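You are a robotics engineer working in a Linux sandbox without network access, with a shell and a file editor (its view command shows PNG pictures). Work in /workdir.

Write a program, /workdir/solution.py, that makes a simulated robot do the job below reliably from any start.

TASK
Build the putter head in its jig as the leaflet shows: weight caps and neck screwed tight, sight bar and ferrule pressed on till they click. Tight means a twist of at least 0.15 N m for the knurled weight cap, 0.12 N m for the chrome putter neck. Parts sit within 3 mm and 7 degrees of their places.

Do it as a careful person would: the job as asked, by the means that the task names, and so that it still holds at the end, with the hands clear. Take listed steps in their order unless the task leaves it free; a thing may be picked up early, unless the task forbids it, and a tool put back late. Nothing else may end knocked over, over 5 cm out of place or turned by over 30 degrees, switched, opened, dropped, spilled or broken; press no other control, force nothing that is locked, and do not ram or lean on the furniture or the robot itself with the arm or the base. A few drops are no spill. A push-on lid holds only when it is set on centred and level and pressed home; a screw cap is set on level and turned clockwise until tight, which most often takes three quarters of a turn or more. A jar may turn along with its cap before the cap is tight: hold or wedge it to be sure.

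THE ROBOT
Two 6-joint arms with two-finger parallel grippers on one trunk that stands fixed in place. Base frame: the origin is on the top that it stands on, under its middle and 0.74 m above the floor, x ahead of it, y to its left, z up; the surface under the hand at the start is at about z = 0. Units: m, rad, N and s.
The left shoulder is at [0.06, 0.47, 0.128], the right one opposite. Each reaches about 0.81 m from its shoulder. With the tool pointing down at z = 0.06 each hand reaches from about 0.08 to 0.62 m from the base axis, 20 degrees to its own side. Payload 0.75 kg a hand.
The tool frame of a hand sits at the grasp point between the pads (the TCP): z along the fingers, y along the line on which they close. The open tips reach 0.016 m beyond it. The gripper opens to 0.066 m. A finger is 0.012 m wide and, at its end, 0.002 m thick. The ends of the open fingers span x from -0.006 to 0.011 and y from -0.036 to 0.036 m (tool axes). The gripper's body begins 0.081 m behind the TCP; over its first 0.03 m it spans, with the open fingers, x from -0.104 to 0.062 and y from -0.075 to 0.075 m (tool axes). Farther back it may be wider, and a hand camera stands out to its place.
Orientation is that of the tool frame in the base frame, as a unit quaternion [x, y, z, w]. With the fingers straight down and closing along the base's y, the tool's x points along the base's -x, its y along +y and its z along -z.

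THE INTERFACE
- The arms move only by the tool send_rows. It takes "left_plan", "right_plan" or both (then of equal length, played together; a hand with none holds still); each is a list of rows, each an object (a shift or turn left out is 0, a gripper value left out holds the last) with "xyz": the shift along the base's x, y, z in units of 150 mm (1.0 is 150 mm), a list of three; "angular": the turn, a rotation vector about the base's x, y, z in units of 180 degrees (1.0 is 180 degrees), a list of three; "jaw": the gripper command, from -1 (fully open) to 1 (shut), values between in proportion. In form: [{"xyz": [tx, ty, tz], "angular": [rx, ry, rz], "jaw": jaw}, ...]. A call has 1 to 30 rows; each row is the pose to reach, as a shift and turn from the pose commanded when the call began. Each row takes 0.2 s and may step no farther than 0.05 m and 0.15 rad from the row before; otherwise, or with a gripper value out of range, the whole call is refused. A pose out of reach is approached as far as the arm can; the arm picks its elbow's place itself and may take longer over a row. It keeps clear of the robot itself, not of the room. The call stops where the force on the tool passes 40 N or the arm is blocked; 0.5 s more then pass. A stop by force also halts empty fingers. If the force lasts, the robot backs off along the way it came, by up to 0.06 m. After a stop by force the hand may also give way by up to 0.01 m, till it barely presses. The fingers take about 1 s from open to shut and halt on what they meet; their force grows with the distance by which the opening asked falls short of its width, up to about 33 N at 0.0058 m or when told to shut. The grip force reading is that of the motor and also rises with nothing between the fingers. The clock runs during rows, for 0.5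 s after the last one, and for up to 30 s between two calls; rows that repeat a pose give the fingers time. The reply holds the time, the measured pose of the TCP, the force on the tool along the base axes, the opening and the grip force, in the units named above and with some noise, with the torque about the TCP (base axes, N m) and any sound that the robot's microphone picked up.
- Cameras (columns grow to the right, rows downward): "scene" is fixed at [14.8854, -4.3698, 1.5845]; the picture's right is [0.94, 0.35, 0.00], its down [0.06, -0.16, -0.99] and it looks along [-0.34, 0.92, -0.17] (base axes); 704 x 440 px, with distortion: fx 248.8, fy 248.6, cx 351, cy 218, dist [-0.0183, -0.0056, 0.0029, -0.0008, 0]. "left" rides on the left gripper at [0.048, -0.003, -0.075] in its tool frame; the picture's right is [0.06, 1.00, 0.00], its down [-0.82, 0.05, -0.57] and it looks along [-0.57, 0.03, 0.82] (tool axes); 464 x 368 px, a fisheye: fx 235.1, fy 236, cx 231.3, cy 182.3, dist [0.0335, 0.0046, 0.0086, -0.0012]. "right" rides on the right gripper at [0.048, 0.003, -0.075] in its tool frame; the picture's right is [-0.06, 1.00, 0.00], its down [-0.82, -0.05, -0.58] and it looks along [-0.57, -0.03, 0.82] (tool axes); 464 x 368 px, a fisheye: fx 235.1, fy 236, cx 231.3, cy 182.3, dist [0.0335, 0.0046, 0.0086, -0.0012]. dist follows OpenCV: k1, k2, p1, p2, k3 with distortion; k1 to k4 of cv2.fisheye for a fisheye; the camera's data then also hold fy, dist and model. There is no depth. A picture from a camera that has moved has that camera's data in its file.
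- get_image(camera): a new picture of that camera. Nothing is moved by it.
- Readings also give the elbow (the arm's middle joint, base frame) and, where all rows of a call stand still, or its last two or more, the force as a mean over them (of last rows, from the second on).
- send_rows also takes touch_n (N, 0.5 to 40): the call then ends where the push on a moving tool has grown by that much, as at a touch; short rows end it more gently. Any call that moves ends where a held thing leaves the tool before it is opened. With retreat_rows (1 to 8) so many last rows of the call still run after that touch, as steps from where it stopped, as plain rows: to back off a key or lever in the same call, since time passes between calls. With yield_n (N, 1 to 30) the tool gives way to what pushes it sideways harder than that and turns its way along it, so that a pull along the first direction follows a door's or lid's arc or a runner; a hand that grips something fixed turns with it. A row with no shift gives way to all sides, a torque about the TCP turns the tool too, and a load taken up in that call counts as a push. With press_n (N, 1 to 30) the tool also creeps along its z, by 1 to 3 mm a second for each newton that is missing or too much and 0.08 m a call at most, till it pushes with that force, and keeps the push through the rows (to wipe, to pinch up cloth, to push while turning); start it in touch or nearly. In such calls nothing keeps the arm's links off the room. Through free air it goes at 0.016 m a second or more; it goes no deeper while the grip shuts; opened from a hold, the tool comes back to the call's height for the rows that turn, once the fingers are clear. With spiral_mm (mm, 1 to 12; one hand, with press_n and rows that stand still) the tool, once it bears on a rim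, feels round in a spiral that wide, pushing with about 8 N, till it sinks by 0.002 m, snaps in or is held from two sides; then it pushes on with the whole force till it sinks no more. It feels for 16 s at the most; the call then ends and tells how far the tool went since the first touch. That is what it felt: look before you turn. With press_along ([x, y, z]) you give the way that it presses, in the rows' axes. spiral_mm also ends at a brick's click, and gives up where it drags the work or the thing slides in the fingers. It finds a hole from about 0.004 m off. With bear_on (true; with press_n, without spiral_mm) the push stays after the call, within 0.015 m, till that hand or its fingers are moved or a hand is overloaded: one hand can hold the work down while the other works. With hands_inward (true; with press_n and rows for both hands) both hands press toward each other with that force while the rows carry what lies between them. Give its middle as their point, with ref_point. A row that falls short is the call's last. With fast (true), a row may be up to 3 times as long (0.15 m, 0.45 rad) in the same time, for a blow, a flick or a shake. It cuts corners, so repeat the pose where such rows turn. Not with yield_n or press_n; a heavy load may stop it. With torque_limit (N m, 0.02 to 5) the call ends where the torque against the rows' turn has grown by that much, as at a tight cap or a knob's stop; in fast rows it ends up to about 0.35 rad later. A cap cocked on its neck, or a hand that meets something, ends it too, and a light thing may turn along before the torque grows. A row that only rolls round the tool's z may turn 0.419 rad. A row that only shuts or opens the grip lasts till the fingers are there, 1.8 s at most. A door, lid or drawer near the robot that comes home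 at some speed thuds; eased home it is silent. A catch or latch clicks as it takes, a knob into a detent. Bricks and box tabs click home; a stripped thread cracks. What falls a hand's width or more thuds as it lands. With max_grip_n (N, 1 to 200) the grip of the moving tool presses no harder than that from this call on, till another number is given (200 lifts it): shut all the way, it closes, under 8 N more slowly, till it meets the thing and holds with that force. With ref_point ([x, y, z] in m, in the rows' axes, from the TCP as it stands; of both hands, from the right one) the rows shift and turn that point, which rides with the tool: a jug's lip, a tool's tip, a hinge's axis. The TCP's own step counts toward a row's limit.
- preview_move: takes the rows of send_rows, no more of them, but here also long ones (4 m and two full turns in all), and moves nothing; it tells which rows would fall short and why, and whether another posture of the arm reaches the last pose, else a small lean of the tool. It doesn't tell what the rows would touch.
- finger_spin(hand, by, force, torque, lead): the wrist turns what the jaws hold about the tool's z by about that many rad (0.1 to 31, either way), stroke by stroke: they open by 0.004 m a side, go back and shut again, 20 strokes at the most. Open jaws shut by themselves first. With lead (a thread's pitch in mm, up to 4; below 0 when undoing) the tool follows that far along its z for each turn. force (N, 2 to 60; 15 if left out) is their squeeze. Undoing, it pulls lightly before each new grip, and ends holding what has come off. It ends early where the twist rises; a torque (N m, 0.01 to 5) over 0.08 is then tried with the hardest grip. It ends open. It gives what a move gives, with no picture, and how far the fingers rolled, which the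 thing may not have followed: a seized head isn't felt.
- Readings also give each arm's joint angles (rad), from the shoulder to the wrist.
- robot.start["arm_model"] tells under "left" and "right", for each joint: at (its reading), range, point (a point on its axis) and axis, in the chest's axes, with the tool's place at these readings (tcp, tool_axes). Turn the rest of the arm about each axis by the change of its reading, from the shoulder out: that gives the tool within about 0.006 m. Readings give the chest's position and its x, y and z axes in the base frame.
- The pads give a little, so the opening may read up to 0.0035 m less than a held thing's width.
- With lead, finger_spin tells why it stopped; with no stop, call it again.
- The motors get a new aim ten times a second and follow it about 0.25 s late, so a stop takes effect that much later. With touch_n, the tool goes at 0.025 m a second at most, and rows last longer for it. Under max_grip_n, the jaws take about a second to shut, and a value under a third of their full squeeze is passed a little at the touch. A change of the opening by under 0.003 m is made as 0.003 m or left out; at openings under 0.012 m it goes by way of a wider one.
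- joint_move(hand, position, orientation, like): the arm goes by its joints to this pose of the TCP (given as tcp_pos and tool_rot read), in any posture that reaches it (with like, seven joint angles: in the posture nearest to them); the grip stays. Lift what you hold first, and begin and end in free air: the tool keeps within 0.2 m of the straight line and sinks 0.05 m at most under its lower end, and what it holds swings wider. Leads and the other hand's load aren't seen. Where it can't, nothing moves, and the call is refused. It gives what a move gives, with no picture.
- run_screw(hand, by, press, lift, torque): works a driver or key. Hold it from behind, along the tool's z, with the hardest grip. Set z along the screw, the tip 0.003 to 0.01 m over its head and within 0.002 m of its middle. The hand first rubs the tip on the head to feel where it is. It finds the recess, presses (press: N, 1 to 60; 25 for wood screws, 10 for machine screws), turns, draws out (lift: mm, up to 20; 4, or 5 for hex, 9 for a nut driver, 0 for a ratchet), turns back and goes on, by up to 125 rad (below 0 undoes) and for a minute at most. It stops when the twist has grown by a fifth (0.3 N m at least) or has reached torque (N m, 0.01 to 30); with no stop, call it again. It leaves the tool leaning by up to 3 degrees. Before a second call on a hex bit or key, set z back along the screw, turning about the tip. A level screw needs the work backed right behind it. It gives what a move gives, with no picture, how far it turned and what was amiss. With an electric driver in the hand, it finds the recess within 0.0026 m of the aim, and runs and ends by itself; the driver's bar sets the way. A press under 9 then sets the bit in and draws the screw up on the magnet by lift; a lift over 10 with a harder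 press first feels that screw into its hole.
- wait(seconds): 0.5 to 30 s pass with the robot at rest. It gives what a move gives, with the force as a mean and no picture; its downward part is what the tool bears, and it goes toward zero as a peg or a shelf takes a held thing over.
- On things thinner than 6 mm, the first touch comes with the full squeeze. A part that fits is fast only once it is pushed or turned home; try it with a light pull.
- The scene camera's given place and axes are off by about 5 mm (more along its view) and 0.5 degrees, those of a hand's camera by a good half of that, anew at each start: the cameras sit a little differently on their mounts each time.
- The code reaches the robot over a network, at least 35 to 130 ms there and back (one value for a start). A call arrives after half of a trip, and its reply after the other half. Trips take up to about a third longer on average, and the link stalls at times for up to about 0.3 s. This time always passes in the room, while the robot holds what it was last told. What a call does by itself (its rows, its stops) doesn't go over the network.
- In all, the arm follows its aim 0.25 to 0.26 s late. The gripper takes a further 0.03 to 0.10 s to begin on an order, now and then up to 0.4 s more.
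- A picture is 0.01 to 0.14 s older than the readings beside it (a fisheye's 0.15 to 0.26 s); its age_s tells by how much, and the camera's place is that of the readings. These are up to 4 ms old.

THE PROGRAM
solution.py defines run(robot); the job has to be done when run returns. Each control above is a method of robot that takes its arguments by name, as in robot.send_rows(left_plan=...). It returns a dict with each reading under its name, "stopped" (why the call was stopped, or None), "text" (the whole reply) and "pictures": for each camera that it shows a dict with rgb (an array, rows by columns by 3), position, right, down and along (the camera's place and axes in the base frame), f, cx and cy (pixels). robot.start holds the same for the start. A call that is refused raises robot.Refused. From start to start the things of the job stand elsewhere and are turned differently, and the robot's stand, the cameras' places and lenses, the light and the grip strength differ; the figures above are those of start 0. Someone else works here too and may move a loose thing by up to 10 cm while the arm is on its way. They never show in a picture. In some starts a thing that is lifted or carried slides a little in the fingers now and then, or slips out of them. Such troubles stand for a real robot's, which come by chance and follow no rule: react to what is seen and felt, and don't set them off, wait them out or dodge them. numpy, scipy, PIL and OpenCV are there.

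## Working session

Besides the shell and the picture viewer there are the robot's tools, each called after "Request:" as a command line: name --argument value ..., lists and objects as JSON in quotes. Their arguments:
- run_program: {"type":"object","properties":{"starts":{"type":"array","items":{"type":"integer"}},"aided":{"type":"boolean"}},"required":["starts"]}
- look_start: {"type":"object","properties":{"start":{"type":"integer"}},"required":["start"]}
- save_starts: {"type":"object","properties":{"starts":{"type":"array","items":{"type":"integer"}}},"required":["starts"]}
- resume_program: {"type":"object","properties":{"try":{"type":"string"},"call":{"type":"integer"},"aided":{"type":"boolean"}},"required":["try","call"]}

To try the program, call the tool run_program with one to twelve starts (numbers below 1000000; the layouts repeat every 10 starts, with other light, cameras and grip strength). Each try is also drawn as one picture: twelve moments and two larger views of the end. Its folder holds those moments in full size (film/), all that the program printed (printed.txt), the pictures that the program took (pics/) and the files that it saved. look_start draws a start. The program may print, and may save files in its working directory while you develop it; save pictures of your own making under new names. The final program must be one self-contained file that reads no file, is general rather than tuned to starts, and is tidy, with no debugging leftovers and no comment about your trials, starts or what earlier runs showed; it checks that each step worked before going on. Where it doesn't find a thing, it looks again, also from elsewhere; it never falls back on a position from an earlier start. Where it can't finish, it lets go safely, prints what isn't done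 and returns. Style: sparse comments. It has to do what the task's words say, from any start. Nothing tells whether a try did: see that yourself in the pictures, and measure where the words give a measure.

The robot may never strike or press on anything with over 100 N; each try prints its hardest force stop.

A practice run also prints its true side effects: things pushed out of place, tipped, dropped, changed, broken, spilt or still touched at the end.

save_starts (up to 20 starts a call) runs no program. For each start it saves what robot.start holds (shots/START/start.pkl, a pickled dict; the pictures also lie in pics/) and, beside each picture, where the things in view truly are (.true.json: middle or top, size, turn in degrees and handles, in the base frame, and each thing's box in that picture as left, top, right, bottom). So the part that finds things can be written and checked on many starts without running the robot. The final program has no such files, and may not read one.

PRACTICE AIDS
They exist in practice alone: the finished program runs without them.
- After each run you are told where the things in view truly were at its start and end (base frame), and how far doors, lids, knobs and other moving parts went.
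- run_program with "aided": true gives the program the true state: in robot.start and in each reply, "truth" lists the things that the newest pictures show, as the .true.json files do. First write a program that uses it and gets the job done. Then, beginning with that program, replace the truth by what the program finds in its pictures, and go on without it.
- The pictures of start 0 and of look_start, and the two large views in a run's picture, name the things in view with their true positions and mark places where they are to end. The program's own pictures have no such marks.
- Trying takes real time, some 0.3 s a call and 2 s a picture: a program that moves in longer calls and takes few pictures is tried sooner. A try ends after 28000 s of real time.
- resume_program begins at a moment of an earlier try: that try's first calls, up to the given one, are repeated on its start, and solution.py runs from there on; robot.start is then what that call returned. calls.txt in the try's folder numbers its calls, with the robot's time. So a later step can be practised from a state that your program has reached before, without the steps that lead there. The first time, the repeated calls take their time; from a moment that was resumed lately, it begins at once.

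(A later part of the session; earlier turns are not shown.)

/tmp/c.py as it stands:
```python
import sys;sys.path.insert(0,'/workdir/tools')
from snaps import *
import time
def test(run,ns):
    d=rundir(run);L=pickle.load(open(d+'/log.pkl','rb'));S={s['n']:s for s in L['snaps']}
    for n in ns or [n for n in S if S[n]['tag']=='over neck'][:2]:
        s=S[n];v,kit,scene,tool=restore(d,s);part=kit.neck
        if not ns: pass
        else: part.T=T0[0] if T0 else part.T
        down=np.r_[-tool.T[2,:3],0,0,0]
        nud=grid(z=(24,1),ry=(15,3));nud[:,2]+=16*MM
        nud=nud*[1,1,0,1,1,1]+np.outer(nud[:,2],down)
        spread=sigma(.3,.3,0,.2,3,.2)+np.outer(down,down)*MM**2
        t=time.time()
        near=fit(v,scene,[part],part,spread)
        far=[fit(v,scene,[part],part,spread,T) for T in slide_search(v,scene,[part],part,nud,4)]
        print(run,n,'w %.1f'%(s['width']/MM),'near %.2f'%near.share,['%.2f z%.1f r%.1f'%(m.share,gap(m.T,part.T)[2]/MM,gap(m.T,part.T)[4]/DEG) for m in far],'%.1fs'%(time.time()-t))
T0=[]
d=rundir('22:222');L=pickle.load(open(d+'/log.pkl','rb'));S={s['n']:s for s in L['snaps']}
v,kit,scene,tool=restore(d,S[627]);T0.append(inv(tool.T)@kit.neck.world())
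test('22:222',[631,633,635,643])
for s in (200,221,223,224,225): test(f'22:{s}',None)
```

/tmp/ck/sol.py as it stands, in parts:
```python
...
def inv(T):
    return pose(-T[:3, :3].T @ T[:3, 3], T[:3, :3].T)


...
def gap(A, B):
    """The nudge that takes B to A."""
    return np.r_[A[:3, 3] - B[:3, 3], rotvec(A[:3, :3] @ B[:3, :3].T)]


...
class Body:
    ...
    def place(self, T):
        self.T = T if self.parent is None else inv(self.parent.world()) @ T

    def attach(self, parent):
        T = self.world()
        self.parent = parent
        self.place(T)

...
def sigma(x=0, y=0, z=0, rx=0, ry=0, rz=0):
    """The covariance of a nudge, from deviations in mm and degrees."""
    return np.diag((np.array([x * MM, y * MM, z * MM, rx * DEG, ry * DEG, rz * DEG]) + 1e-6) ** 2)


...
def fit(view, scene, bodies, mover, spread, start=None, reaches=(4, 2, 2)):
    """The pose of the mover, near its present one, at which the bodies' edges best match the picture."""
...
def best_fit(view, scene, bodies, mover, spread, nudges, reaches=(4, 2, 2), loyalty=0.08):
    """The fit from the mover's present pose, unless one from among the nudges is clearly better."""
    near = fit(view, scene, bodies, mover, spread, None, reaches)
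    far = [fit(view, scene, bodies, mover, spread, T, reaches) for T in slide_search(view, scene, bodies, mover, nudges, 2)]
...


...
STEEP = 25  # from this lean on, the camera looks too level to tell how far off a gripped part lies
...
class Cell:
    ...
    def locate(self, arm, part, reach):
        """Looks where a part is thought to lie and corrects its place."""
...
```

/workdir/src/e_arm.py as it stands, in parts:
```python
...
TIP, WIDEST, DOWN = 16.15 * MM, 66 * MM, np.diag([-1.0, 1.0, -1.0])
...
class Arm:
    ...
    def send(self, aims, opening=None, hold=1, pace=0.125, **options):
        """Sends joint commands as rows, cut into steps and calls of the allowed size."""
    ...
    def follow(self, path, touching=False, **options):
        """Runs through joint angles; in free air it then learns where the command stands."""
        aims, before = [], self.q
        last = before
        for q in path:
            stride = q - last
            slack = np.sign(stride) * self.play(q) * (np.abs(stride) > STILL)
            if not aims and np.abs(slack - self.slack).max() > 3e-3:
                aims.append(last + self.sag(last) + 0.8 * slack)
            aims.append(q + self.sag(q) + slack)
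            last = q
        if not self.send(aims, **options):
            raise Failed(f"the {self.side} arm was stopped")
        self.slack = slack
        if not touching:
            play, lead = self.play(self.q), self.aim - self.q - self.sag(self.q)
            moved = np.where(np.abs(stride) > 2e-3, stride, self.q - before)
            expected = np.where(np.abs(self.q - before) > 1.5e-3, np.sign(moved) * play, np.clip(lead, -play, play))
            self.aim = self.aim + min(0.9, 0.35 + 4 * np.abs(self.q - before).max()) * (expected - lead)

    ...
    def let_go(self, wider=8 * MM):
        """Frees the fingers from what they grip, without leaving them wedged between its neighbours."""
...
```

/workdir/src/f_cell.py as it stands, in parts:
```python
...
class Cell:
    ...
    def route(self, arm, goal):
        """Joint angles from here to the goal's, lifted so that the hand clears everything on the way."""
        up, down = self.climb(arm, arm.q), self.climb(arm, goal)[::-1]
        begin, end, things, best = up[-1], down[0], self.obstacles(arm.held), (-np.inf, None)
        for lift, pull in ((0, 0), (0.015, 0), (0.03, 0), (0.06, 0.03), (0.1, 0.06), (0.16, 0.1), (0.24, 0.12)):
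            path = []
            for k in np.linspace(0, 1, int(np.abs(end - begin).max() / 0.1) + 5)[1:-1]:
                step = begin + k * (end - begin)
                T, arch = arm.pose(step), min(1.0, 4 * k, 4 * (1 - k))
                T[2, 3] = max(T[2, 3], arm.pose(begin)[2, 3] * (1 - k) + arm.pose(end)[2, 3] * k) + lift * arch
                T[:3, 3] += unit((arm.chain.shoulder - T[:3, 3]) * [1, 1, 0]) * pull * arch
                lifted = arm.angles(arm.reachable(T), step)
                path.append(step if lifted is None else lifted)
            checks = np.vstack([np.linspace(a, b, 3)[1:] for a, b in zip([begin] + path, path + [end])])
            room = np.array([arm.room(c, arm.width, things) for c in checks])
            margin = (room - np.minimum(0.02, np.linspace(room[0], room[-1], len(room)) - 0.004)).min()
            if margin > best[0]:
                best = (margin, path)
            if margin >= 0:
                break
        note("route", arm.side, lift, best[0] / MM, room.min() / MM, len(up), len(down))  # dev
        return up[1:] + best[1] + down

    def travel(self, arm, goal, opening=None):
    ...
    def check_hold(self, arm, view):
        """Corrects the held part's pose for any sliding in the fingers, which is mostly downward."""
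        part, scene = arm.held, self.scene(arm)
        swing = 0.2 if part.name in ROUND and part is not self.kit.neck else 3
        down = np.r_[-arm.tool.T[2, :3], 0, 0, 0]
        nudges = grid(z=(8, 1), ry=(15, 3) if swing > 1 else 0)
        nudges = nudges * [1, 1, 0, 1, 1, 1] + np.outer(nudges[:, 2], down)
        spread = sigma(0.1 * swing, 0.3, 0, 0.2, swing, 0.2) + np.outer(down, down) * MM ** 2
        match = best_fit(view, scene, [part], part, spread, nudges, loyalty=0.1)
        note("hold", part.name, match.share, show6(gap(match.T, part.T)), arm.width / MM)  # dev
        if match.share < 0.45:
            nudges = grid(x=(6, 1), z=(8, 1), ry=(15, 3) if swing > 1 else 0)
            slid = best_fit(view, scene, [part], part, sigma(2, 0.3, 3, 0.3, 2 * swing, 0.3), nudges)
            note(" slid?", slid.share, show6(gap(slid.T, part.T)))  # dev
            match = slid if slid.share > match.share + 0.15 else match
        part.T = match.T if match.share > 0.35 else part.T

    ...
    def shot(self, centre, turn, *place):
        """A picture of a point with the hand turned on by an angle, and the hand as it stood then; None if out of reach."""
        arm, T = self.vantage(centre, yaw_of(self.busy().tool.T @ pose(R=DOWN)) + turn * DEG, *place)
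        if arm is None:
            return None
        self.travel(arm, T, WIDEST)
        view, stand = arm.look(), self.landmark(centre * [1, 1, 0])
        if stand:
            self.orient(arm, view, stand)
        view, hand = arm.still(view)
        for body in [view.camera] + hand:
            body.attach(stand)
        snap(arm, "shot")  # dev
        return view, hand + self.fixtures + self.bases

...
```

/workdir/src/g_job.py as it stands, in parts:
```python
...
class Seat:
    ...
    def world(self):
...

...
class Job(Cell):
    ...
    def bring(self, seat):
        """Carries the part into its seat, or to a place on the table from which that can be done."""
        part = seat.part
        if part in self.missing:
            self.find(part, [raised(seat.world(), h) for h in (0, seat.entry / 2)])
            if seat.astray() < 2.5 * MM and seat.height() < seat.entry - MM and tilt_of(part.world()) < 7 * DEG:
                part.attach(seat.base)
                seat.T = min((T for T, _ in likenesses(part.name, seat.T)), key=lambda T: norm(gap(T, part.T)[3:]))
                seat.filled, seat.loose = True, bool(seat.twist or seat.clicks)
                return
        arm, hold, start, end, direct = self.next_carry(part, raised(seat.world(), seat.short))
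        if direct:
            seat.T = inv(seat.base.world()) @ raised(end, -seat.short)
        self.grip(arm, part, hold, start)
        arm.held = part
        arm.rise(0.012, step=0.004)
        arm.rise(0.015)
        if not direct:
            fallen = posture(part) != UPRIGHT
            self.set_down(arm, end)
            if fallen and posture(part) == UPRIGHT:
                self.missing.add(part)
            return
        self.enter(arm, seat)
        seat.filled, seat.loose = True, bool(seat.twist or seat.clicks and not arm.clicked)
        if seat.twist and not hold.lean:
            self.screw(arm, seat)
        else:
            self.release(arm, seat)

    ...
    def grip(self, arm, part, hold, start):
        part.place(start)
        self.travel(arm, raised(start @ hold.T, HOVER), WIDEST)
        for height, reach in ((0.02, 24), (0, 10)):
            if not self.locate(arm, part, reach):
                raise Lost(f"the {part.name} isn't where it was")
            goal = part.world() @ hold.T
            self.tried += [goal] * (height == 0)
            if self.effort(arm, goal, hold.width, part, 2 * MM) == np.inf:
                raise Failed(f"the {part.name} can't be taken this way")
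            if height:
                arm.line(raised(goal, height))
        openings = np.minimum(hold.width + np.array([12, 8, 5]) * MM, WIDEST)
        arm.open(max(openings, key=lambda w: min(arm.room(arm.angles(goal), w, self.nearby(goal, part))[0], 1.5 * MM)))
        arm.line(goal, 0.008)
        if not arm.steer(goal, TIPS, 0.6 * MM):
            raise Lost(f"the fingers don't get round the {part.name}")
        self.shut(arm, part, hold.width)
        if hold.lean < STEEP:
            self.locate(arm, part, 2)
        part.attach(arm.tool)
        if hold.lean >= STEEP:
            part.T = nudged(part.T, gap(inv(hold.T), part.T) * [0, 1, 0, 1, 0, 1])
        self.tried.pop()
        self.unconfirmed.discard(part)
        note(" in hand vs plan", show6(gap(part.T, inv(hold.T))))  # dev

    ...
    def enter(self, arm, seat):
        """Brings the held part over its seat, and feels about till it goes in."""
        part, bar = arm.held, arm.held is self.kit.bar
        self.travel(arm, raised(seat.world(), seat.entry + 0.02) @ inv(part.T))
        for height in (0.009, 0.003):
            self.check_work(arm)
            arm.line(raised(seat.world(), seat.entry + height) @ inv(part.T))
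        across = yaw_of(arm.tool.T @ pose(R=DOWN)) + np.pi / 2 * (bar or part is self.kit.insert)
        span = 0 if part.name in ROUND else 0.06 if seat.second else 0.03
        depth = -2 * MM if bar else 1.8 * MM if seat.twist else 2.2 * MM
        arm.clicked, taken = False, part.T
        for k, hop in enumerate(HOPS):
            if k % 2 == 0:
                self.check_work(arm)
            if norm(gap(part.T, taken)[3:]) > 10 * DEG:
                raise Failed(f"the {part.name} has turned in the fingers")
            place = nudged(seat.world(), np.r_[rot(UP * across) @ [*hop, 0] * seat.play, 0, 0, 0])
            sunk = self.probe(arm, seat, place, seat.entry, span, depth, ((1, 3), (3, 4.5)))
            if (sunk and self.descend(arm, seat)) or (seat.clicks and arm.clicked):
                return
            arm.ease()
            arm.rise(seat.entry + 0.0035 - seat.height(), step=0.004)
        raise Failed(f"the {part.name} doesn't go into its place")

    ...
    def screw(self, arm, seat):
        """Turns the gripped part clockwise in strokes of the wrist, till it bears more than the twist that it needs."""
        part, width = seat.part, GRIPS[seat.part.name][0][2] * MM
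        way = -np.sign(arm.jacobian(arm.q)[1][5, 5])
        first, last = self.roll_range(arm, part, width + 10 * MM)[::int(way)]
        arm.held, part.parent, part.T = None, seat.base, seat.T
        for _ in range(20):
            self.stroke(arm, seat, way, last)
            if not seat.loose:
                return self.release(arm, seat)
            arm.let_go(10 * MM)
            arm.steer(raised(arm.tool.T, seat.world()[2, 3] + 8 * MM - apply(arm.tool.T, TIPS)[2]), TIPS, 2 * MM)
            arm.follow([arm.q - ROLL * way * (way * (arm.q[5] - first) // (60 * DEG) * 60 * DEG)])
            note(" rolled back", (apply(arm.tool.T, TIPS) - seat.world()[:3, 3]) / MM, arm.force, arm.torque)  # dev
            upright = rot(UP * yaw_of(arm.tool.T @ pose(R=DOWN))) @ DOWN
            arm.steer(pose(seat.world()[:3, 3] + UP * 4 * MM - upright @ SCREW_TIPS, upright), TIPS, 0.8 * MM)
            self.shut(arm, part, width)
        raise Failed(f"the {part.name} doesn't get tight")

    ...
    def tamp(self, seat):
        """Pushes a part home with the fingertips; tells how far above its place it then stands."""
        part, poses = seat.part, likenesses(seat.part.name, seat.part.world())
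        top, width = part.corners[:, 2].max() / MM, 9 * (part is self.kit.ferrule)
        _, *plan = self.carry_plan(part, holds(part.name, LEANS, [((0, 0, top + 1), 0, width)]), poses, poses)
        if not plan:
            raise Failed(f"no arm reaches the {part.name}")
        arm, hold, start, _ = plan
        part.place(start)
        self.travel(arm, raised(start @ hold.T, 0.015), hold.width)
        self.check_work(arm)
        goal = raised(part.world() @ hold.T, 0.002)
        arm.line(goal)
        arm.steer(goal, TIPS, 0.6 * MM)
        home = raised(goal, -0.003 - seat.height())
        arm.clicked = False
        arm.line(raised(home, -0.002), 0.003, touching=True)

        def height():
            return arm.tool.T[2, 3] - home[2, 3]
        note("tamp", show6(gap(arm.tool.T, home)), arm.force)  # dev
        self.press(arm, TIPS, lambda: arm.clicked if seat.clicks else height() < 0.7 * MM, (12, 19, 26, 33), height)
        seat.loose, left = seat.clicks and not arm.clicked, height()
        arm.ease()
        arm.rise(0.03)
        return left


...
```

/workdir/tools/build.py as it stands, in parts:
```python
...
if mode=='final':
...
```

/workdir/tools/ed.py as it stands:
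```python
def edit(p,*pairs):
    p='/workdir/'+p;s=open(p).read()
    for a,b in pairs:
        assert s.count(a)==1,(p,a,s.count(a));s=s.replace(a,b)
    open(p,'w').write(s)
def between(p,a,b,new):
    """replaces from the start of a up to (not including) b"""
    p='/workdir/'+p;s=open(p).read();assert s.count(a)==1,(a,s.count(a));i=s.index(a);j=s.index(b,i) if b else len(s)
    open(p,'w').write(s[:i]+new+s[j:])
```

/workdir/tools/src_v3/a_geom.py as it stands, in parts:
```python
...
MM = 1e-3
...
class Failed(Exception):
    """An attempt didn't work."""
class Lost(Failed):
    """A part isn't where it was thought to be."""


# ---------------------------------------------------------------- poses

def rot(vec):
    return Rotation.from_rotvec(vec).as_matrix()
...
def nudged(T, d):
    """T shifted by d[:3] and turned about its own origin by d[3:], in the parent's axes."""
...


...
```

```bash
cd /workdir && sed -i 's/np.outer(down,down)\*MM\*\*2/np.outer(down,down)*(15*MM)**2/; s/near=fit(v,scene,\[part\],part,spread)/near=fit(v,scene,[part],part,sigma(.3,.3,1,.2,3,.2))/' /tmp/c.py && sed -i 's/far=\[fit(v,scene,\[part\],part,spread,T) for T in slide_search(v,scene,\[part\],part,nud,4)\]/far=[fit(v,scene,[part],part,spread,T) for T in slide_search(v,scene,[part],part,nud,2)+[nudged(part.T,down*z*MM) for z in (12,16,20,24,28)]]/' /tmp/c.py && python3 /tmp/c.py
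```

```text
22:222 631 w 11.8 near 0.34 ['0.45 z2.3 r-2.2', '0.48 z13.7 r1.9', '0.61 z14.0 r-0.0', '0.61 z14.1 r0.0', '0.38 z17.9 r-1.8', '0.37 z26.1 r0.6', '0.39 z25.4 r-0.8'] 0.3s
22:222 633 w 11.5 near 0.32 ['0.38 z2.3 r1.0', '0.41 z2.6 r1.1', '0.35 z13.7 r2.3', '0.37 z17.5 r-0.5', '0.36 z20.3 r0.1', '0.46 z18.5 r-2.9', '0.37 z30.6 r0.8'] 0.3s
22:222 635 w 11.5 near 0.38 ['0.39 z1.4 r2.0', '0.36 z1.9 r-0.8', '0.37 z12.6 r1.4', '0.35 z16.5 r0.2', '0.37 z19.8 r-0.6', '0.40 z20.2 r-2.1', '0.41 z30.7 r1.0'] 0.3s
22:222 643 w 10.9 near 0.19 ['0.47 z17.7 r-1.6', '0.43 z16.0 r-0.9', '0.32 z11.8 r-1.6', '0.43 z16.4 r-0.6', '0.47 z17.6 r-1.7', '0.38 z20.8 r-2.4', '0.39 z23.6 r-2.4'] 0.2s
22:200 664 w 15.1 near 0.44 ['0.42 z0.2 r2.4', '0.44 z0.1 r1.6', '0.45 z11.0 r0.1', '0.40 z13.2 r-0.0', '0.38 z17.1 r-2.5', '0.25 z21.1 r-2.7', '0.24 z23.9 r-2.5'] 0.2s
22:200 666 w 15.1 near 0.45 ['0.44 z-0.1 r2.9', '0.42 z0.0 r2.7', '0.43 z10.7 r0.4', '0.44 z13.5 r0.3', '0.40 z17.5 r-0.3', '0.36 z18.8 r-0.7', '0.22 z23.2 r-1.3'] 0.2s
22:221 648 w 15.0 near 0.68 ['0.68 z0.0 r-0.0', '0.52 z-0.3 r2.2', '0.32 z12.9 r0.1', '0.33 z14.5 r-0.3', '0.31 z15.8 r-2.4', '0.22 z21.0 r-0.6', '0.27 z29.2 r0.5'] 0.3s
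22:221 650 w 15.0 near 0.67 ['0.67 z-0.0 r-0.1', '0.67 z-0.0 r-0.0', '0.32 z12.3 r0.1', '0.31 z14.3 r-1.3', '0.27 z15.4 r-2.5', '0.24 z21.9 r0.1', '0.24 z29.1 r0.6'] 0.3s
22:223 629 w 15.0 near 0.67 ['0.66 z-0.1 r-0.1', '0.66 z-0.1 r-0.1', '0.35 z12.5 r-0.1', '0.36 z12.6 r-0.6', '0.30 z20.8 r-0.7', '0.28 z20.7 r-2.0', '0.29 z27.8 r-0.6'] 0.3s
22:223 631 w 15.0 near 0.63 ['0.63 z-0.0 r0.0', '0.64 z0.0 r0.0', '0.36 z11.7 r0.0', '0.37 z13.1 r-1.2', '0.34 z18.4 r-0.3', '0.34 z19.2 r-2.0', '0.33 z30.8 r1.2'] 0.3s
22:224 618 w 15.1 near 0.63 ['0.62 z-0.2 r-0.2', '0.63 z-0.1 r-0.1', '0.35 z12.9 r0.7', '0.30 z13.6 r-1.6', '0.28 z19.3 r0.3', '0.23 z23.8 r0.1', '0.29 z28.7 r0.3'] 0.3s
22:224 620 w 15.1 near 0.60 ['0.61 z0.0 r-0.1', '0.62 z0.0 r-0.0', '0.31 z12.7 r-0.2', '0.33 z13.2 r-1.6', '0.27 z19.1 r0.1', '0.27 z21.5 r-0.3', '0.22 z27.8 r-0.7'] 0.3s
22:225 614 w 15.0 near 0.65 ['0.64 z0.1 r-0.0', '0.64 z0.1 r-0.0', '0.43 z12.6 r0.1', '0.39 z12.6 r-1.6', '0.29 z16.2 r-2.0', '0.31 z25.5 r0.9', '0.31 z26.4 r-1.7'] 0.3s
22:225 616 w 15.0 near 0.67 ['0.67 z0.2 r0.1', '0.65 z0.2 r0.1', '0.37 z12.2 r-0.1', '0.36 z13.6 r-0.5', '0.30 z15.1 r-2.8', '0.27 z22.9 r0.6', '0.31 z28.7 r-0.2'] 0.3s
```

```bash
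cd /workdir && cat > /tmp/e.py <<'EOF'
import sys; sys.path.insert(0,'tools')
from ed import *
edit('src/a_geom.py',
('''    """A part isn't where it was thought to be."""
''','''    """A part isn't where it was thought to be."""


class Barred(Failed):
    """There is no free way for an arm."""
'''))
edit('src/e_arm.py',
('''        if not self.send(aims, **options):
            raise Failed(f"the {self.side} arm was stopped")
        self.slack = slack
''','''        if not self.send(aims, **options) or self.force[2] > 20 and not touching:
            raise Failed(f"the {self.side} arm was stopped")
        self.slack = slack
'''))
edit('src/f_cell.py',
('''        return up[1:] + best[1] + down
''','''        if best[0] < -8 * MM:
            raise Barred(f"the {arm.side} arm has no free way")
        return up[1:] + best[1] + down
'''),
('''        if arm is None:
            return None
        self.travel(arm, T, WIDEST)
        view, stand''','''        if arm is None:
            return None
        try:
            self.travel(arm, T, WIDEST)
        except Barred:
            return None
        view, stand'''),
('''            slid = best_fit(view, scene, [part], part, sigma(2, 0.3, 3, 0.3, 2 * swing, 0.3), nudges)
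''','''            far = [fit(view, scene, [part], part, spread + np.outer(down, down) * 0.015 ** 2, nudged(part.T, down * d))
                   for d in np.arange(0.01, np.ptp(part.corners[:, 2]) / 2, 0.003)]
            slid = max(far + [best_fit(view, scene, [part], part, sigma(2, 0.3, 3, 0.3, 2 * swing, 0.3), nudges)], key=lambda m: m.share)
'''))
edit('src/g_job.py',
('''        self.enter(arm, seat)
        seat.filled''','''        arm.clicked = False
        try:
            self.enter(arm, seat)
        except Failed:
            if not (seat.clicks and arm.clicked):
                raise
        seat.filled'''),
('''        arm.clicked, taken = False, part.T
''','''        taken = part.T
'''),
('''            arm.let_go(10 * MM)
''','''            arm.let_go(width + 8.5 * MM - arm.width)
'''))
EOF
python3 /tmp/e.py && grep -n "clicked" src/*.py && grep -h "heard" runs/0{17,19,22}_*/notes.txt | sed 's/.*heard: //' | cut -c1-40 | sort | uniq -c
```

```text
src/e_arm.py:92:        self.held, self.parked, self.clicked, self.opening = None, False, False, WIDEST
src/e_arm.py:105:        self.clicked |= any(sound in str(reply.get("heard")) for sound in ("snap", "click"))
src/g_job.py:89:        arm.clicked = False
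src/g_job.py:93:            if not (seat.clicks and arm.clicked):
src/g_job.py:95:        seat.filled, seat.loose = True, bool(seat.twist or seat.clicks and not arm.clicked)
src/g_job.py:257:            if (sunk and self.descend(arm, seat)) or (seat.clicks and arm.clicked):
src/g_job.py:267:            return self.press(arm, part.T[:3, 3], lambda: arm.clicked, (8, 13, 19, 26), seat.height)
src/g_job.py:282:            self.press(arm, part.T[:3, 3], lambda: arm.clicked, (14, 20, 26), seat.height)
src/g_job.py:384:        arm.clicked = False
src/g_job.py:390:        self.press(arm, TIPS, lambda: arm.clicked if seat.clicks else height() < 0.7 * MM, (12, 19, 26, 33), height)
src/g_job.py:391:        seat.loose, left = seat.clicks and not arm.clicked, height()
     66 snap
      1 snap / stopped in row 4 (left hand): the
```

```bash
cd /workdir && python3 tools/build.py dev resume=22:222:11
```

```text
resume at call 619
2239 lines
```

Request:
resume_program --try "022_start222" --call 619

```text
start 222: the program ran to its end; ended at 1289 s after 204 calls; force stops 0; side effects: none; picture: runs/023_start222/film.png
truly, at the start (base frame, m): black putter frame middle [0.178, 0.061, 0.018], turned -97.0 degrees; orange face insert middle [0.115, 0.194, 0.02], turned -63.0 degrees; blue damper block middle [0.334, -0.345, 0.015], turned -77.0 degrees; brass weight ring middle [0.209, -0.339, 0.012], turned -77.0 degrees; red weight ring middle [0.236, -0.455, 0.012], turned -77.0 degrees; brass weight ring middle [0.222, -0.397, 0.012], turned -77.0 degrees; red weight ring middle [0.25, -0.514, 0.012], turned -77.0 degrees; white crown plate middle [0.191, 0.232, 0.02], turned -63.0 degrees; knurled weight cap middle [0.267, -0.325, 0.014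], turned -77.0 degrees; knurled weight cap middle [0.281, -0.383, 0.014], turned -77.0 degrees; red sight bar middle [0.357, -0.448, 0.013], turned 13.0 degrees; chrome putter neck middle [0.294, -0.442, 0.039], turned -77.0 degrees; black ferrule middle [0.308, -0.5, 0.016], turned -77.0 degrees; wooden peg board middle [0.285, -0.413, 0.008], turned -77.0 degrees; leaflet middle [0.519, -0.218, 0.133], turned -88.0 degrees; wooden plate rest middle [0.182, 0.228, 0.008], turned -63.0 degrees
truly, at the end (base frame, m): black putter frame middle [0.235, -0.13, 0.032], turned -90.0 degrees; orange face insert middle [0.189, -0.13, 0.029], turned -90.0 degrees; red weight ring middle [0.267, -0.091, 0.03], turned -30.0 degrees; brass weight ring middle [0.267, -0.169, 0.022], turned -81.0 degrees; red weight ring middle [0.266, -0.169, 0.03], turned -9.0 degrees; white crown plate middle [0.235, -0.131, 0.038], turned -90.0 degrees; knurled weight cap middle [0.267, -0.169, 0.04], turned -57.0 degrees; knurled weight cap middle [0.267, -0.091, 0.04], turned -53.0 degrees; red sight bar middle [0.245, -0.131, 0.045], turned -91.0 degrees; chrome putter neck middle [0.201, -0.175, 0.071], turned -38.0 degrees; black ferrule middle [0.201, -0.175, 0.09], turned -6.0 degrees; wooden peg board middle [0.285, -0.412, 0.008], turned -77.0 degrees; leaflet middle [0.519, -0.218, 0.133], turned -88.0 degrees; wooden plate rest middle [0.182, 0.227, 0.008], turned -63.0 degrees
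neck:173 ferru:30 calls 204 pics 14 cpu 6
```

```bash
cd /workdir && grep -v "orient\|frame\|rank\|route\|twist" runs/023_start222/notes.txt | cut -c1-200 | head -36; awk '/STEP 9/,/STEP 10/' runs/022_start206/notes.txt | grep "PROBE\|WIGGLE\|hold\|plan\|in hand" | cut -c1-150 | head -40
```

```text
#0 === STEP 11 neck
#0 plan neck (0, 0) right lean 0 w 16.00 True (299.8 -439.5 27.1 y13.2 t0.0) (206.1 -172.1 59.1 y59.8 t0.0)
#2 locate neck 0.59 [-0.08 0.02 -0.00 | 0.00 -0.00 0.17]
#4 locate neck 0.61 [-0.02 -0.01 -0.00 | 0.00 -0.00 0.22]
#6  steer 0 0 [-0.23  0.09 -0.  ] -0.24 [ 0.26 -0.03 -0.44]
#7 shut 15.00 [ 1.5 -0.7  4.1]
#8 locate neck 0.58 [-0.01 -0.03 -0.00 | 0.00 -0.00 0.66]
#8  in hand vs plan [-0.71 0.05 -0.52 | -0.23 -0.35 -0.28]
#12 hold neck 0.28 [-0.11 -0.04 -0.77 | 0.01 -0.68 0.00] 15.00
#12  slid? 0.58 [-0.22 -0.03 10.49 | 0.07 -0.17 -0.00]
#14 hold neck 0.61 [-0.02 -0.06 0.03 | 0.05 0.01 -0.00] 15.00
#16 hold neck 0.61 [0.04 -0.04 0.03 | 0.02 0.11 0.01] 15.00
#20  steer 4 0 [0.15 0.44 0.  ] -0.22 [ 0.27 -0.19  0.24]
#21 PROBE neck [0.00 0.00 0.00 | 0.00 0.00 0.00] -> [-0.17 0.54 -4.39 | -0.43 0.42 -0.17] [-1.2  1.  -0.5]
#22 descended neck 3.04 [-1.2 -2.3 16.8]
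#22 roll range [-2.71, 2.69] 0.14
#35  steer 1 1 [-0.61 -0.47 -0.  ] 0.20 [ 0.34 -0.06 -0.07]
#37  rolled back [ 3.11 -0.11  8.64] [-1.  -2.4 -0.5] [ 0.08 -0.03 -0.08]
#41  steer 4 2 [ 0.57  0.73 -0.  ] 1.03 [-0.1   0.03 -0.48]
#42 shut 15.00 [-0.8 -1.2  1.5]
#64  steer 1 1 [-0.66 -1.57 -0.  ] -0.44 [-0.84  0.4  -0.01]
#66  rolled back [3.17 0.44 6.39] [-0.9 -2.3 -0.8] [ 0.11 -0.02 -0.12]
#68  steer 2 1 [-0.04 -0.57  0.  ] 0.65 [-1.04  0.43  0.34]
#69 shut 15.00 [-2.  -1.5  0.8]
#92  steer 2 2 [0.33 0.21 0.  ] -0.86 [-0.27 -0.05  0.16]
#94  rolled back [4.33 5.15 9.63] [ 1.1  4.7 -0.4] [-0.07  0.02 -0.09]
#97  steer 3 2 [ 0.14 -0.42  0.  ] 0.42 [-0.71  0.2   0.12]
#98 shut 15.00 [0.9 1.8 0.4]
#120  steer 1 1 [-0.16 -0.27 -0.  ] 0.58 [-0.54  0.26 -0.03]
#122  rolled back [1.49 1.81 8.65] [ 2.3  3.7 -0.2] [-0.01  0.01 -0.12]
#125  steer 3 2 [ 0.24 -0.19 -0.  ] 0.04 [-0.8   0.32 -0.25]
#126 shut 15.00 [1.1 3.1 0.4]
#148  steer 1 1 [-0.19  0.04 -0.  ] -0.73 [-0.49  0.27 -0.  ]
#150  rolled back [ 0.56 -0.56  7.17] [-0.7 -0.1 -0.1] [-0.03  0.07 -0.12]
#152  steer 2 1 [ 0.79  0.44 -0.  ] -0.32 [-0.93  0.73 -0.01]
#153 shut 15.00 [1.4 1.8 0.5]
#522 plan crown plate (0, 0) left lean 0 w 34.00 False (213.7 195.8 33.4 y-170.8 t0.0) (219.8 46.3 17.1 y-90.9 t0.0)
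#535  in hand vs plan [-0.39 0.21 -0.16 | -0.90 -0.15 -0.24]
#539 hold crown plate 0.75 [0.05 -0.14 0.25 | 0.06 0.37 0.05] 32.90
#544 plan crown plate (0, 0) right lean 0 w 34.00 True (220.9 50.8 17.1 y89.1 t0.0) (281.9 -129.1 51.1 y-0.7 t0.0)
#558  in hand vs plan [-0.45 2.26 -0.10 | 0.31 -0.13 -0.11]
#562 hold crown plate 0.54 [0.09 0.13 0.01 | 0.02 -0.12 0.02] 32.90
#564 hold crown plate 0.56 [0.01 0.28 -0.07 | 0.01 0.05 0.00] 32.90
#566 hold crown plate 0.58 [-0.02 0.19 0.05 | 0.02 -0.04 0.01] 32.90
#572 PROBE crown plate [0.00 0.00 0.00 | 0.00 0.00 0.00] -> [0.17 0.85 -1.36 | -0.00 0.20 -0.01] [-1.7 -0.7  6.3]
#573  WIGGLE (1, 3) [-0.36 -0.55 -3.23 | -0.56 0.82 -0.16] [-1.9 -1.   6. ]
#579 PROBE crown plate [-0.49 -0.55 0.00 | 0.00 0.00 0.00] -> [0.73 0.24 1.29 | -0.50 0.34 -0.14] [-3.7 -5.  16.5]
#587 PROBE crown plate [0.08 0.25 0.00 | -0.00 -0.00 0.70] -> [1.24 1.40 0.99 | -0.50 0.20 0.72] [-2.3 -4.  13.3]
#593 PROBE crown plate [2.36 1.39 0.00 | 0.00 0.00 -0.70] -> [2.17 2.75 0.84 | -0.11 0.81 -1.06] [-4.5 -6.2 10.8]
#599 PROBE crown plate [0.24 2.77 0.00 | -0.00 0.00 1.40] -> [1.58 3.90 1.11 | 0.08 0.76 1.51] [-4.4 -6.2  9.8]
#611 PROBE crown plate [3.87 3.88 0.00 | 0.00 -0.00 -1.40] -> [4.73 4.29 0.43 | -0.22 0.21 -1.41] [-1.9 -3.4  9.8]
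#620 PROBE crown plate [1.20 -0.01 0.00 | 0.00 0.00 0.00] -> [0.86 0.74 -4.04 | -0.16 0.63 -0.17] [-1.3 -0.3  2.5]
#629 PROBE crown plate [0.73 0.74 0.00 | 0.00 0.00 0.00] -> [1.11 2.39 0.59 | 0.35 0.17 -0.10] [-2.9 -6.1  9.6]
#635 PROBE crown plate [0.48 2.40 0.00 | -0.00 -0.00 0.70] -> [1.26 2.56 0.37 | -0.39 0.01 0.62] [-4.  -5.   9.9]
#637 PROBE crown plate [2.29 2.55 0.00 | 0.00 0.00 -0.70] -> [2.89 3.52 0.37 | -0.24 -0.08 -0.86] [-2. -3.  9.]
#641 PROBE crown plate [1.12 3.53 0.00 | -0.00 0.00 1.40] -> [1.26 4.26 0.40 | -0.31 0.38 1.51] [-4.8 -5.9  9.4]
#649 PROBE crown plate [3.54 4.24 0.00 | 0.00 -0.00 -1.40] -> [4.32 4.38 0.03 | -0.33 -0.05 -1.34] [-3.8 -4.4  7.6]
#652 hold crown plate 0.43 [-0.34 -0.09 -1.23 | 0.03 -0.19 -0.50] 32.90
#657 PROBE crown plate [-1.20 0.01 0.00 | 0.00 0.00 0.00] -> [-1.51 -0.05 -4.85 | -0.57 0.46 0.06] [-2.3 -1.9  2.6]
#659 PROBE crown plate [-1.46 -0.05 0.00 | 0.00 0.00 0.00] -> [0.27 2.51 -1.77 | -0.03 0.08 -0.06] [-1.6 -3.2  6.2]
#667 PROBE crown plate [-0.33 2.51 0.00 | -0.00 -0.00 0.70] -> [-0.31 2.35 -3.68 | -0.55 0.46 0.64] [-1.8 -3.8  3.7]
```

```bash
cd /workdir && awk '/STEP 9/,/STEP 10/' runs/022_start206/notes.txt | sed -n '14,40p' | cut -c1-190; grep -h "in hand vs" runs/0{17,19,22}_*/notes.txt | sed 's/.*\[//; s/|//; s/\]//' | awk '{print ($2<0?-$2:$2)}' | sort -n | awk '{a[NR]=$1} END{print NR,a[int(NR*.5)],a[int(NR*.9)],a[int(NR*.97)],a[int(NR*.99)],a[NR]}'; for d in runs/0{17,19,22}_*; do awk -v d=$d '/=== STEP/{s=$5} /in hand vs/{y=$7; if (y>1||y<-1) print d,s,$0}' $d/notes.txt; done
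```

```text
#537 route left 0.01 4.00 20.50 1 1
#539 hold crown plate 0.75 [0.05 -0.14 0.25 | 0.06 0.37 0.05] 32.90
#541 set down [1.02 -0.89 0.22 | -0.32 -0.13 0.03]
#544 plan crown plate (0, 0) right lean 0 w 34.00 True (220.9 50.8 17.1 y89.1 t0.0) (281.9 -129.1 51.1 y-0.7 t0.0)
#544 route left 0 7.13 27.13 1 1
#545 route right 0 8.44 28.44 1 1
#548 orient right crown plate 0.86 [0.03 -1.49 -1.85 | -0.13 -0.04 -0.03] global [0.03 -1.49 -1.85 | -0.13 -0.04 -0.03]
#550 orient right crown plate 0.91 [0.25 0.18 0.04 | -0.07 0.00 -0.04] global [0.24 0.07 -1.71 | -0.20 -0.04 -0.04]
#556  steer 4 1 [ 0.14 -0.1   0.  ] 0.08 [ 0.07 -0.47  0.1 ]
#557 shut 32.90 [ 0.2 -2.4  6.4]
#558 orient right crown plate 0.54 [-0.79 -0.09 -0.09 | -0.13 -0.02 0.25] global [-0.67 -0.12 -1.71 | -0.33 -0.05 0.22]
#558  in hand vs plan [-0.45 2.26 -0.10 | 0.31 -0.13 -0.11]
#560 route right 0.01 2.49 20.90 1 1
#562 orient right jig 0.70 [-0.22 0.66 0.13 | 0.03 -0.36 0.09] global [-0.22 0.66 0.13 | 0.03 -0.36 0.09]
#562  frame 0.77 (-0.2 5.0 14.0 y-0.4 t0.0)
#562 hold crown plate 0.54 [0.09 0.13 0.01 | 0.02 -0.12 0.02] 32.90
#564 orient right jig 0.69 [-0.09 -0.28 -0.24 | -0.04 -0.07 0.04] global [-0.25 0.37 -0.10 | -0.02 -0.42 0.13]
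#564  frame 0.78 (-0.2 5.1 14.0 y-0.5 t0.0)
#564 hold crown plate 0.56 [0.01 0.28 -0.07 | 0.01 0.05 0.00] 32.90
#566 orient right jig 0.70 [0.21 0.11 0.17 | 0.05 0.13 -0.16] global [0.02 0.46 0.07 | 0.04 -0.28 -0.03]
#566  frame 0.79 (-0.1 5.1 14.0 y-0.5 t0.0)
#566 hold crown plate 0.58 [-0.02 0.19 0.05 | 0.02 -0.04 0.01] 32.90
#571  steer 5 0 [-0.05 -0.22  0.04] -0.73 [ 0.   -0.19  0.03]
#572 PROBE crown plate [0.00 0.00 0.00 | 0.00 0.00 0.00] -> [0.17 0.85 -1.36 | -0.00 0.20 -0.01] [-1.7 -0.7  6.3]
#573  WIGGLE (1, 3) [-0.36 -0.55 -3.23 | -0.56 0.82 -0.16] [-1.9 -1.   6. ]
#578  steer 4 4 [0.08 0.4  0.43] 0.73 [ 0.58 -0.56  0.27]
#579 PROBE crown plate [-0.49 -0.55 0.00 | 0.00 0.00 0.00] -> [0.73 0.24 1.29 | -0.50 0.34 -0.14] [-3.7 -5.  16.5]
519 0.11 0.28 0.45 0.83 2.43
runs/017_start0 sight #611  in hand vs plan [0.32 1.11 -3.75 | -0.31 0.77 0.45]
runs/019_start200 sight #1137  in hand vs plan [0.66 -2.43 0.22 | 0.29 0.03 -0.09]
runs/022_start206 crown #558  in hand vs plan [-0.45 2.26 -0.10 | 0.31 -0.13 -0.11]
runs/022_start222 neck #664  in hand vs plan [-0.40 1.82 -1.75 | 0.04 -0.15 -0.79]
```

```bash
cd /workdir && cat > /tmp/e.py <<'EOF'
import sys; sys.path.insert(0,'tools')
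from ed import *
edit('src/g_job.py',
('''        if hold.lean < STEEP:
            self.locate(arm, part, 2)
        part.attach(arm.tool)
        if hold.lean >= STEEP:
            part.T = nudged(part.T, gap(inv(hold.T), part.T) * [0, 1, 0, 1, 0, 1])
''','''        held = inv(arm.tool.T) @ part.world()
        part.place(arm.tool.T @ nudged(held, gap(inv(hold.T), held) * [0, 1, 0, 1, 0, 1]))  # the fingers centre it
        if hold.lean < STEEP:
            self.locate(arm, part, 2)
        part.attach(arm.tool)
'''))
EOF
python3 /tmp/e.py && python3 tools/build.py dev && python3 tools/fake.py 1 10 2>&1 | tail -5
```

```text
2238 lines
frame:24 dampe:25 face :26 brass:26 brass:24 red r:24 red r:24 weigh:60 weigh:60 crown:47 sight:25 neck:47 ferru:25 calls 442 pics 97 cpu 75
Not finished: the sight bar is nowhere to be seen. Not fitted: sight bar, neck, ferrule.
frame:24 dampe:26 face :26 brass:26 brass:22 red r:23 red r:24 weigh:73 weigh:73 crown:27 sight:FAILED calls 505 pics 125 cpu 242
```

```bash
cd /workdir && cat tools/fake.py | head -70; ls /tmp/fake* 2>/dev/null | head
```

```text
"""Dry run with an ideal robot and a rendered world; catches crashes and shows the plans."""
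import sys,pickle,os,numpy as np
os.makedirs('/tmp/fake',exist_ok=True);os.chdir('/tmp/fake')
src=open('/workdir/solution.py').read()
g={};exec(compile(src,'solution.py','exec'),g)
from types import SimpleNamespace as NS
G=NS(**g);MM=1e-3
from scipy.spatial.transform import Rotation
class Fake:
    class Refused(Exception): pass
    def __init__(s,st):
        s.start=st;s.ch={k:G.Chain(st,k) for k in('left','right')}
        s.q={k:np.array(st[k+'_joint angles'])[G.Chain.JOINTS] for k in s.ch};s.w={k:0.066 for k in s.ch}
    def reply(s,text=''):
        r=dict(stopped=None,text=text)
        for k,c in s.ch.items():
            T=c.pose(s.q[k]);r[k+'_joint angles']=np.insert(s.q[k],2,0);r[k+'_tcp_pos']=T[:3,3];r[k+'_tool_rot']=Rotation.from_matrix(T[:3,:3]).as_quat()
            r[k+'_ft_force']=r[k+'_wrist_torque']=np.zeros(3);r[k+'_gripper_width']=s.w[k];r[k+'_gripper_force']=0
        return r
    def send_rows(s,left_plan=None,right_plan=None,**o):
        job=G.CELL[0];k='left' if left_plan else 'right';rows=left_plan or right_plan;arm=[a for a in job.arms if a.side==k][0]
        assert 1<=len(rows)<=30
        last=np.zeros(6)
        for r in rows:
            d=np.r_[np.array(r['xyz'])*.15,np.array(r['angular'])*np.pi]
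            assert np.linalg.norm(d[:3]-last[:3])<=.05 and np.linalg.norm(G.rotvec(G.rot(d[3:])@G.rot(last[3:]).T))<=.15;last=d
        aim=s.ch[k].solve(G.nudged(s.ch[k].pose(arm.aim),last),arm.aim)
        if aim is None: print('aim out of reach');aim=arm.aim
        q=aim-arm.sag(aim);q=aim-arm.sag(q);p=arm.play(q);s.q[k]=np.clip(s.q[k],q-p,q+p)
        if 'jaw' in rows[-1]:
            w=(1-rows[-1]['jaw'])/2*.066
            if w<1e-4 and G.CURRENT and G.CURRENT[0].distance(G.apply(arm.tool.T,G.TIPS-[0,0,.002]))<.002: w=G.GRIPS[G.CURRENT[0].name][0][2]*MM-.001
            s.w[k]=w
        r=s.reply();r['heard']='snap'
        if G.CURRENT and G.CURRENT[0].name in G.SCREWED and abs(last[5])>.09 and 'jaw' not in rows[-1] and arm.width<.026 and not arm.held:
            s.turned=getattr(s,'turned',0)+abs(last[5])
        if getattr(s,'turned',0)>7: r[k+'_wrist_torque']=np.array([0,0,.4])
        if arm.held: s.turned=0
        return r
    def wait(s,**o): return s.reply()
    def get_image(s,camera):
        job=G.CELL[0];pic=dict(s.start['pictures'][camera])
        if camera=='scene': return dict(pictures={camera:pic},text='',stopped=None)
        arm=[a for a in job.arms if a.side==camera][0];v=G.View(pic,arm.camera);h,w=pic['rgb'].shape[:2]
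        uv=np.stack(np.meshgrid(np.arange(w),np.arange(h)),-1).reshape(-1,2).astype(float)
        col=v.predict(job.scene(arm),uv)[0];col[col[:,0]<0]=150
        pic['rgb']=G.cv2.GaussianBlur(col.reshape(h,w,3).astype(np.float32),(0,0),.7).astype(np.uint8)
        return dict(pictures={camera:pic},text='',stopped=None)
for n in sys.argv[1:]:
    for k in ('CELL','CALLS','DONE'): g[k].clear()
    g['run'](Fake(pickle.load(open(f'/workdir/shots/{n}/start.pkl','rb'))))
log.pkl
notes.txt
```

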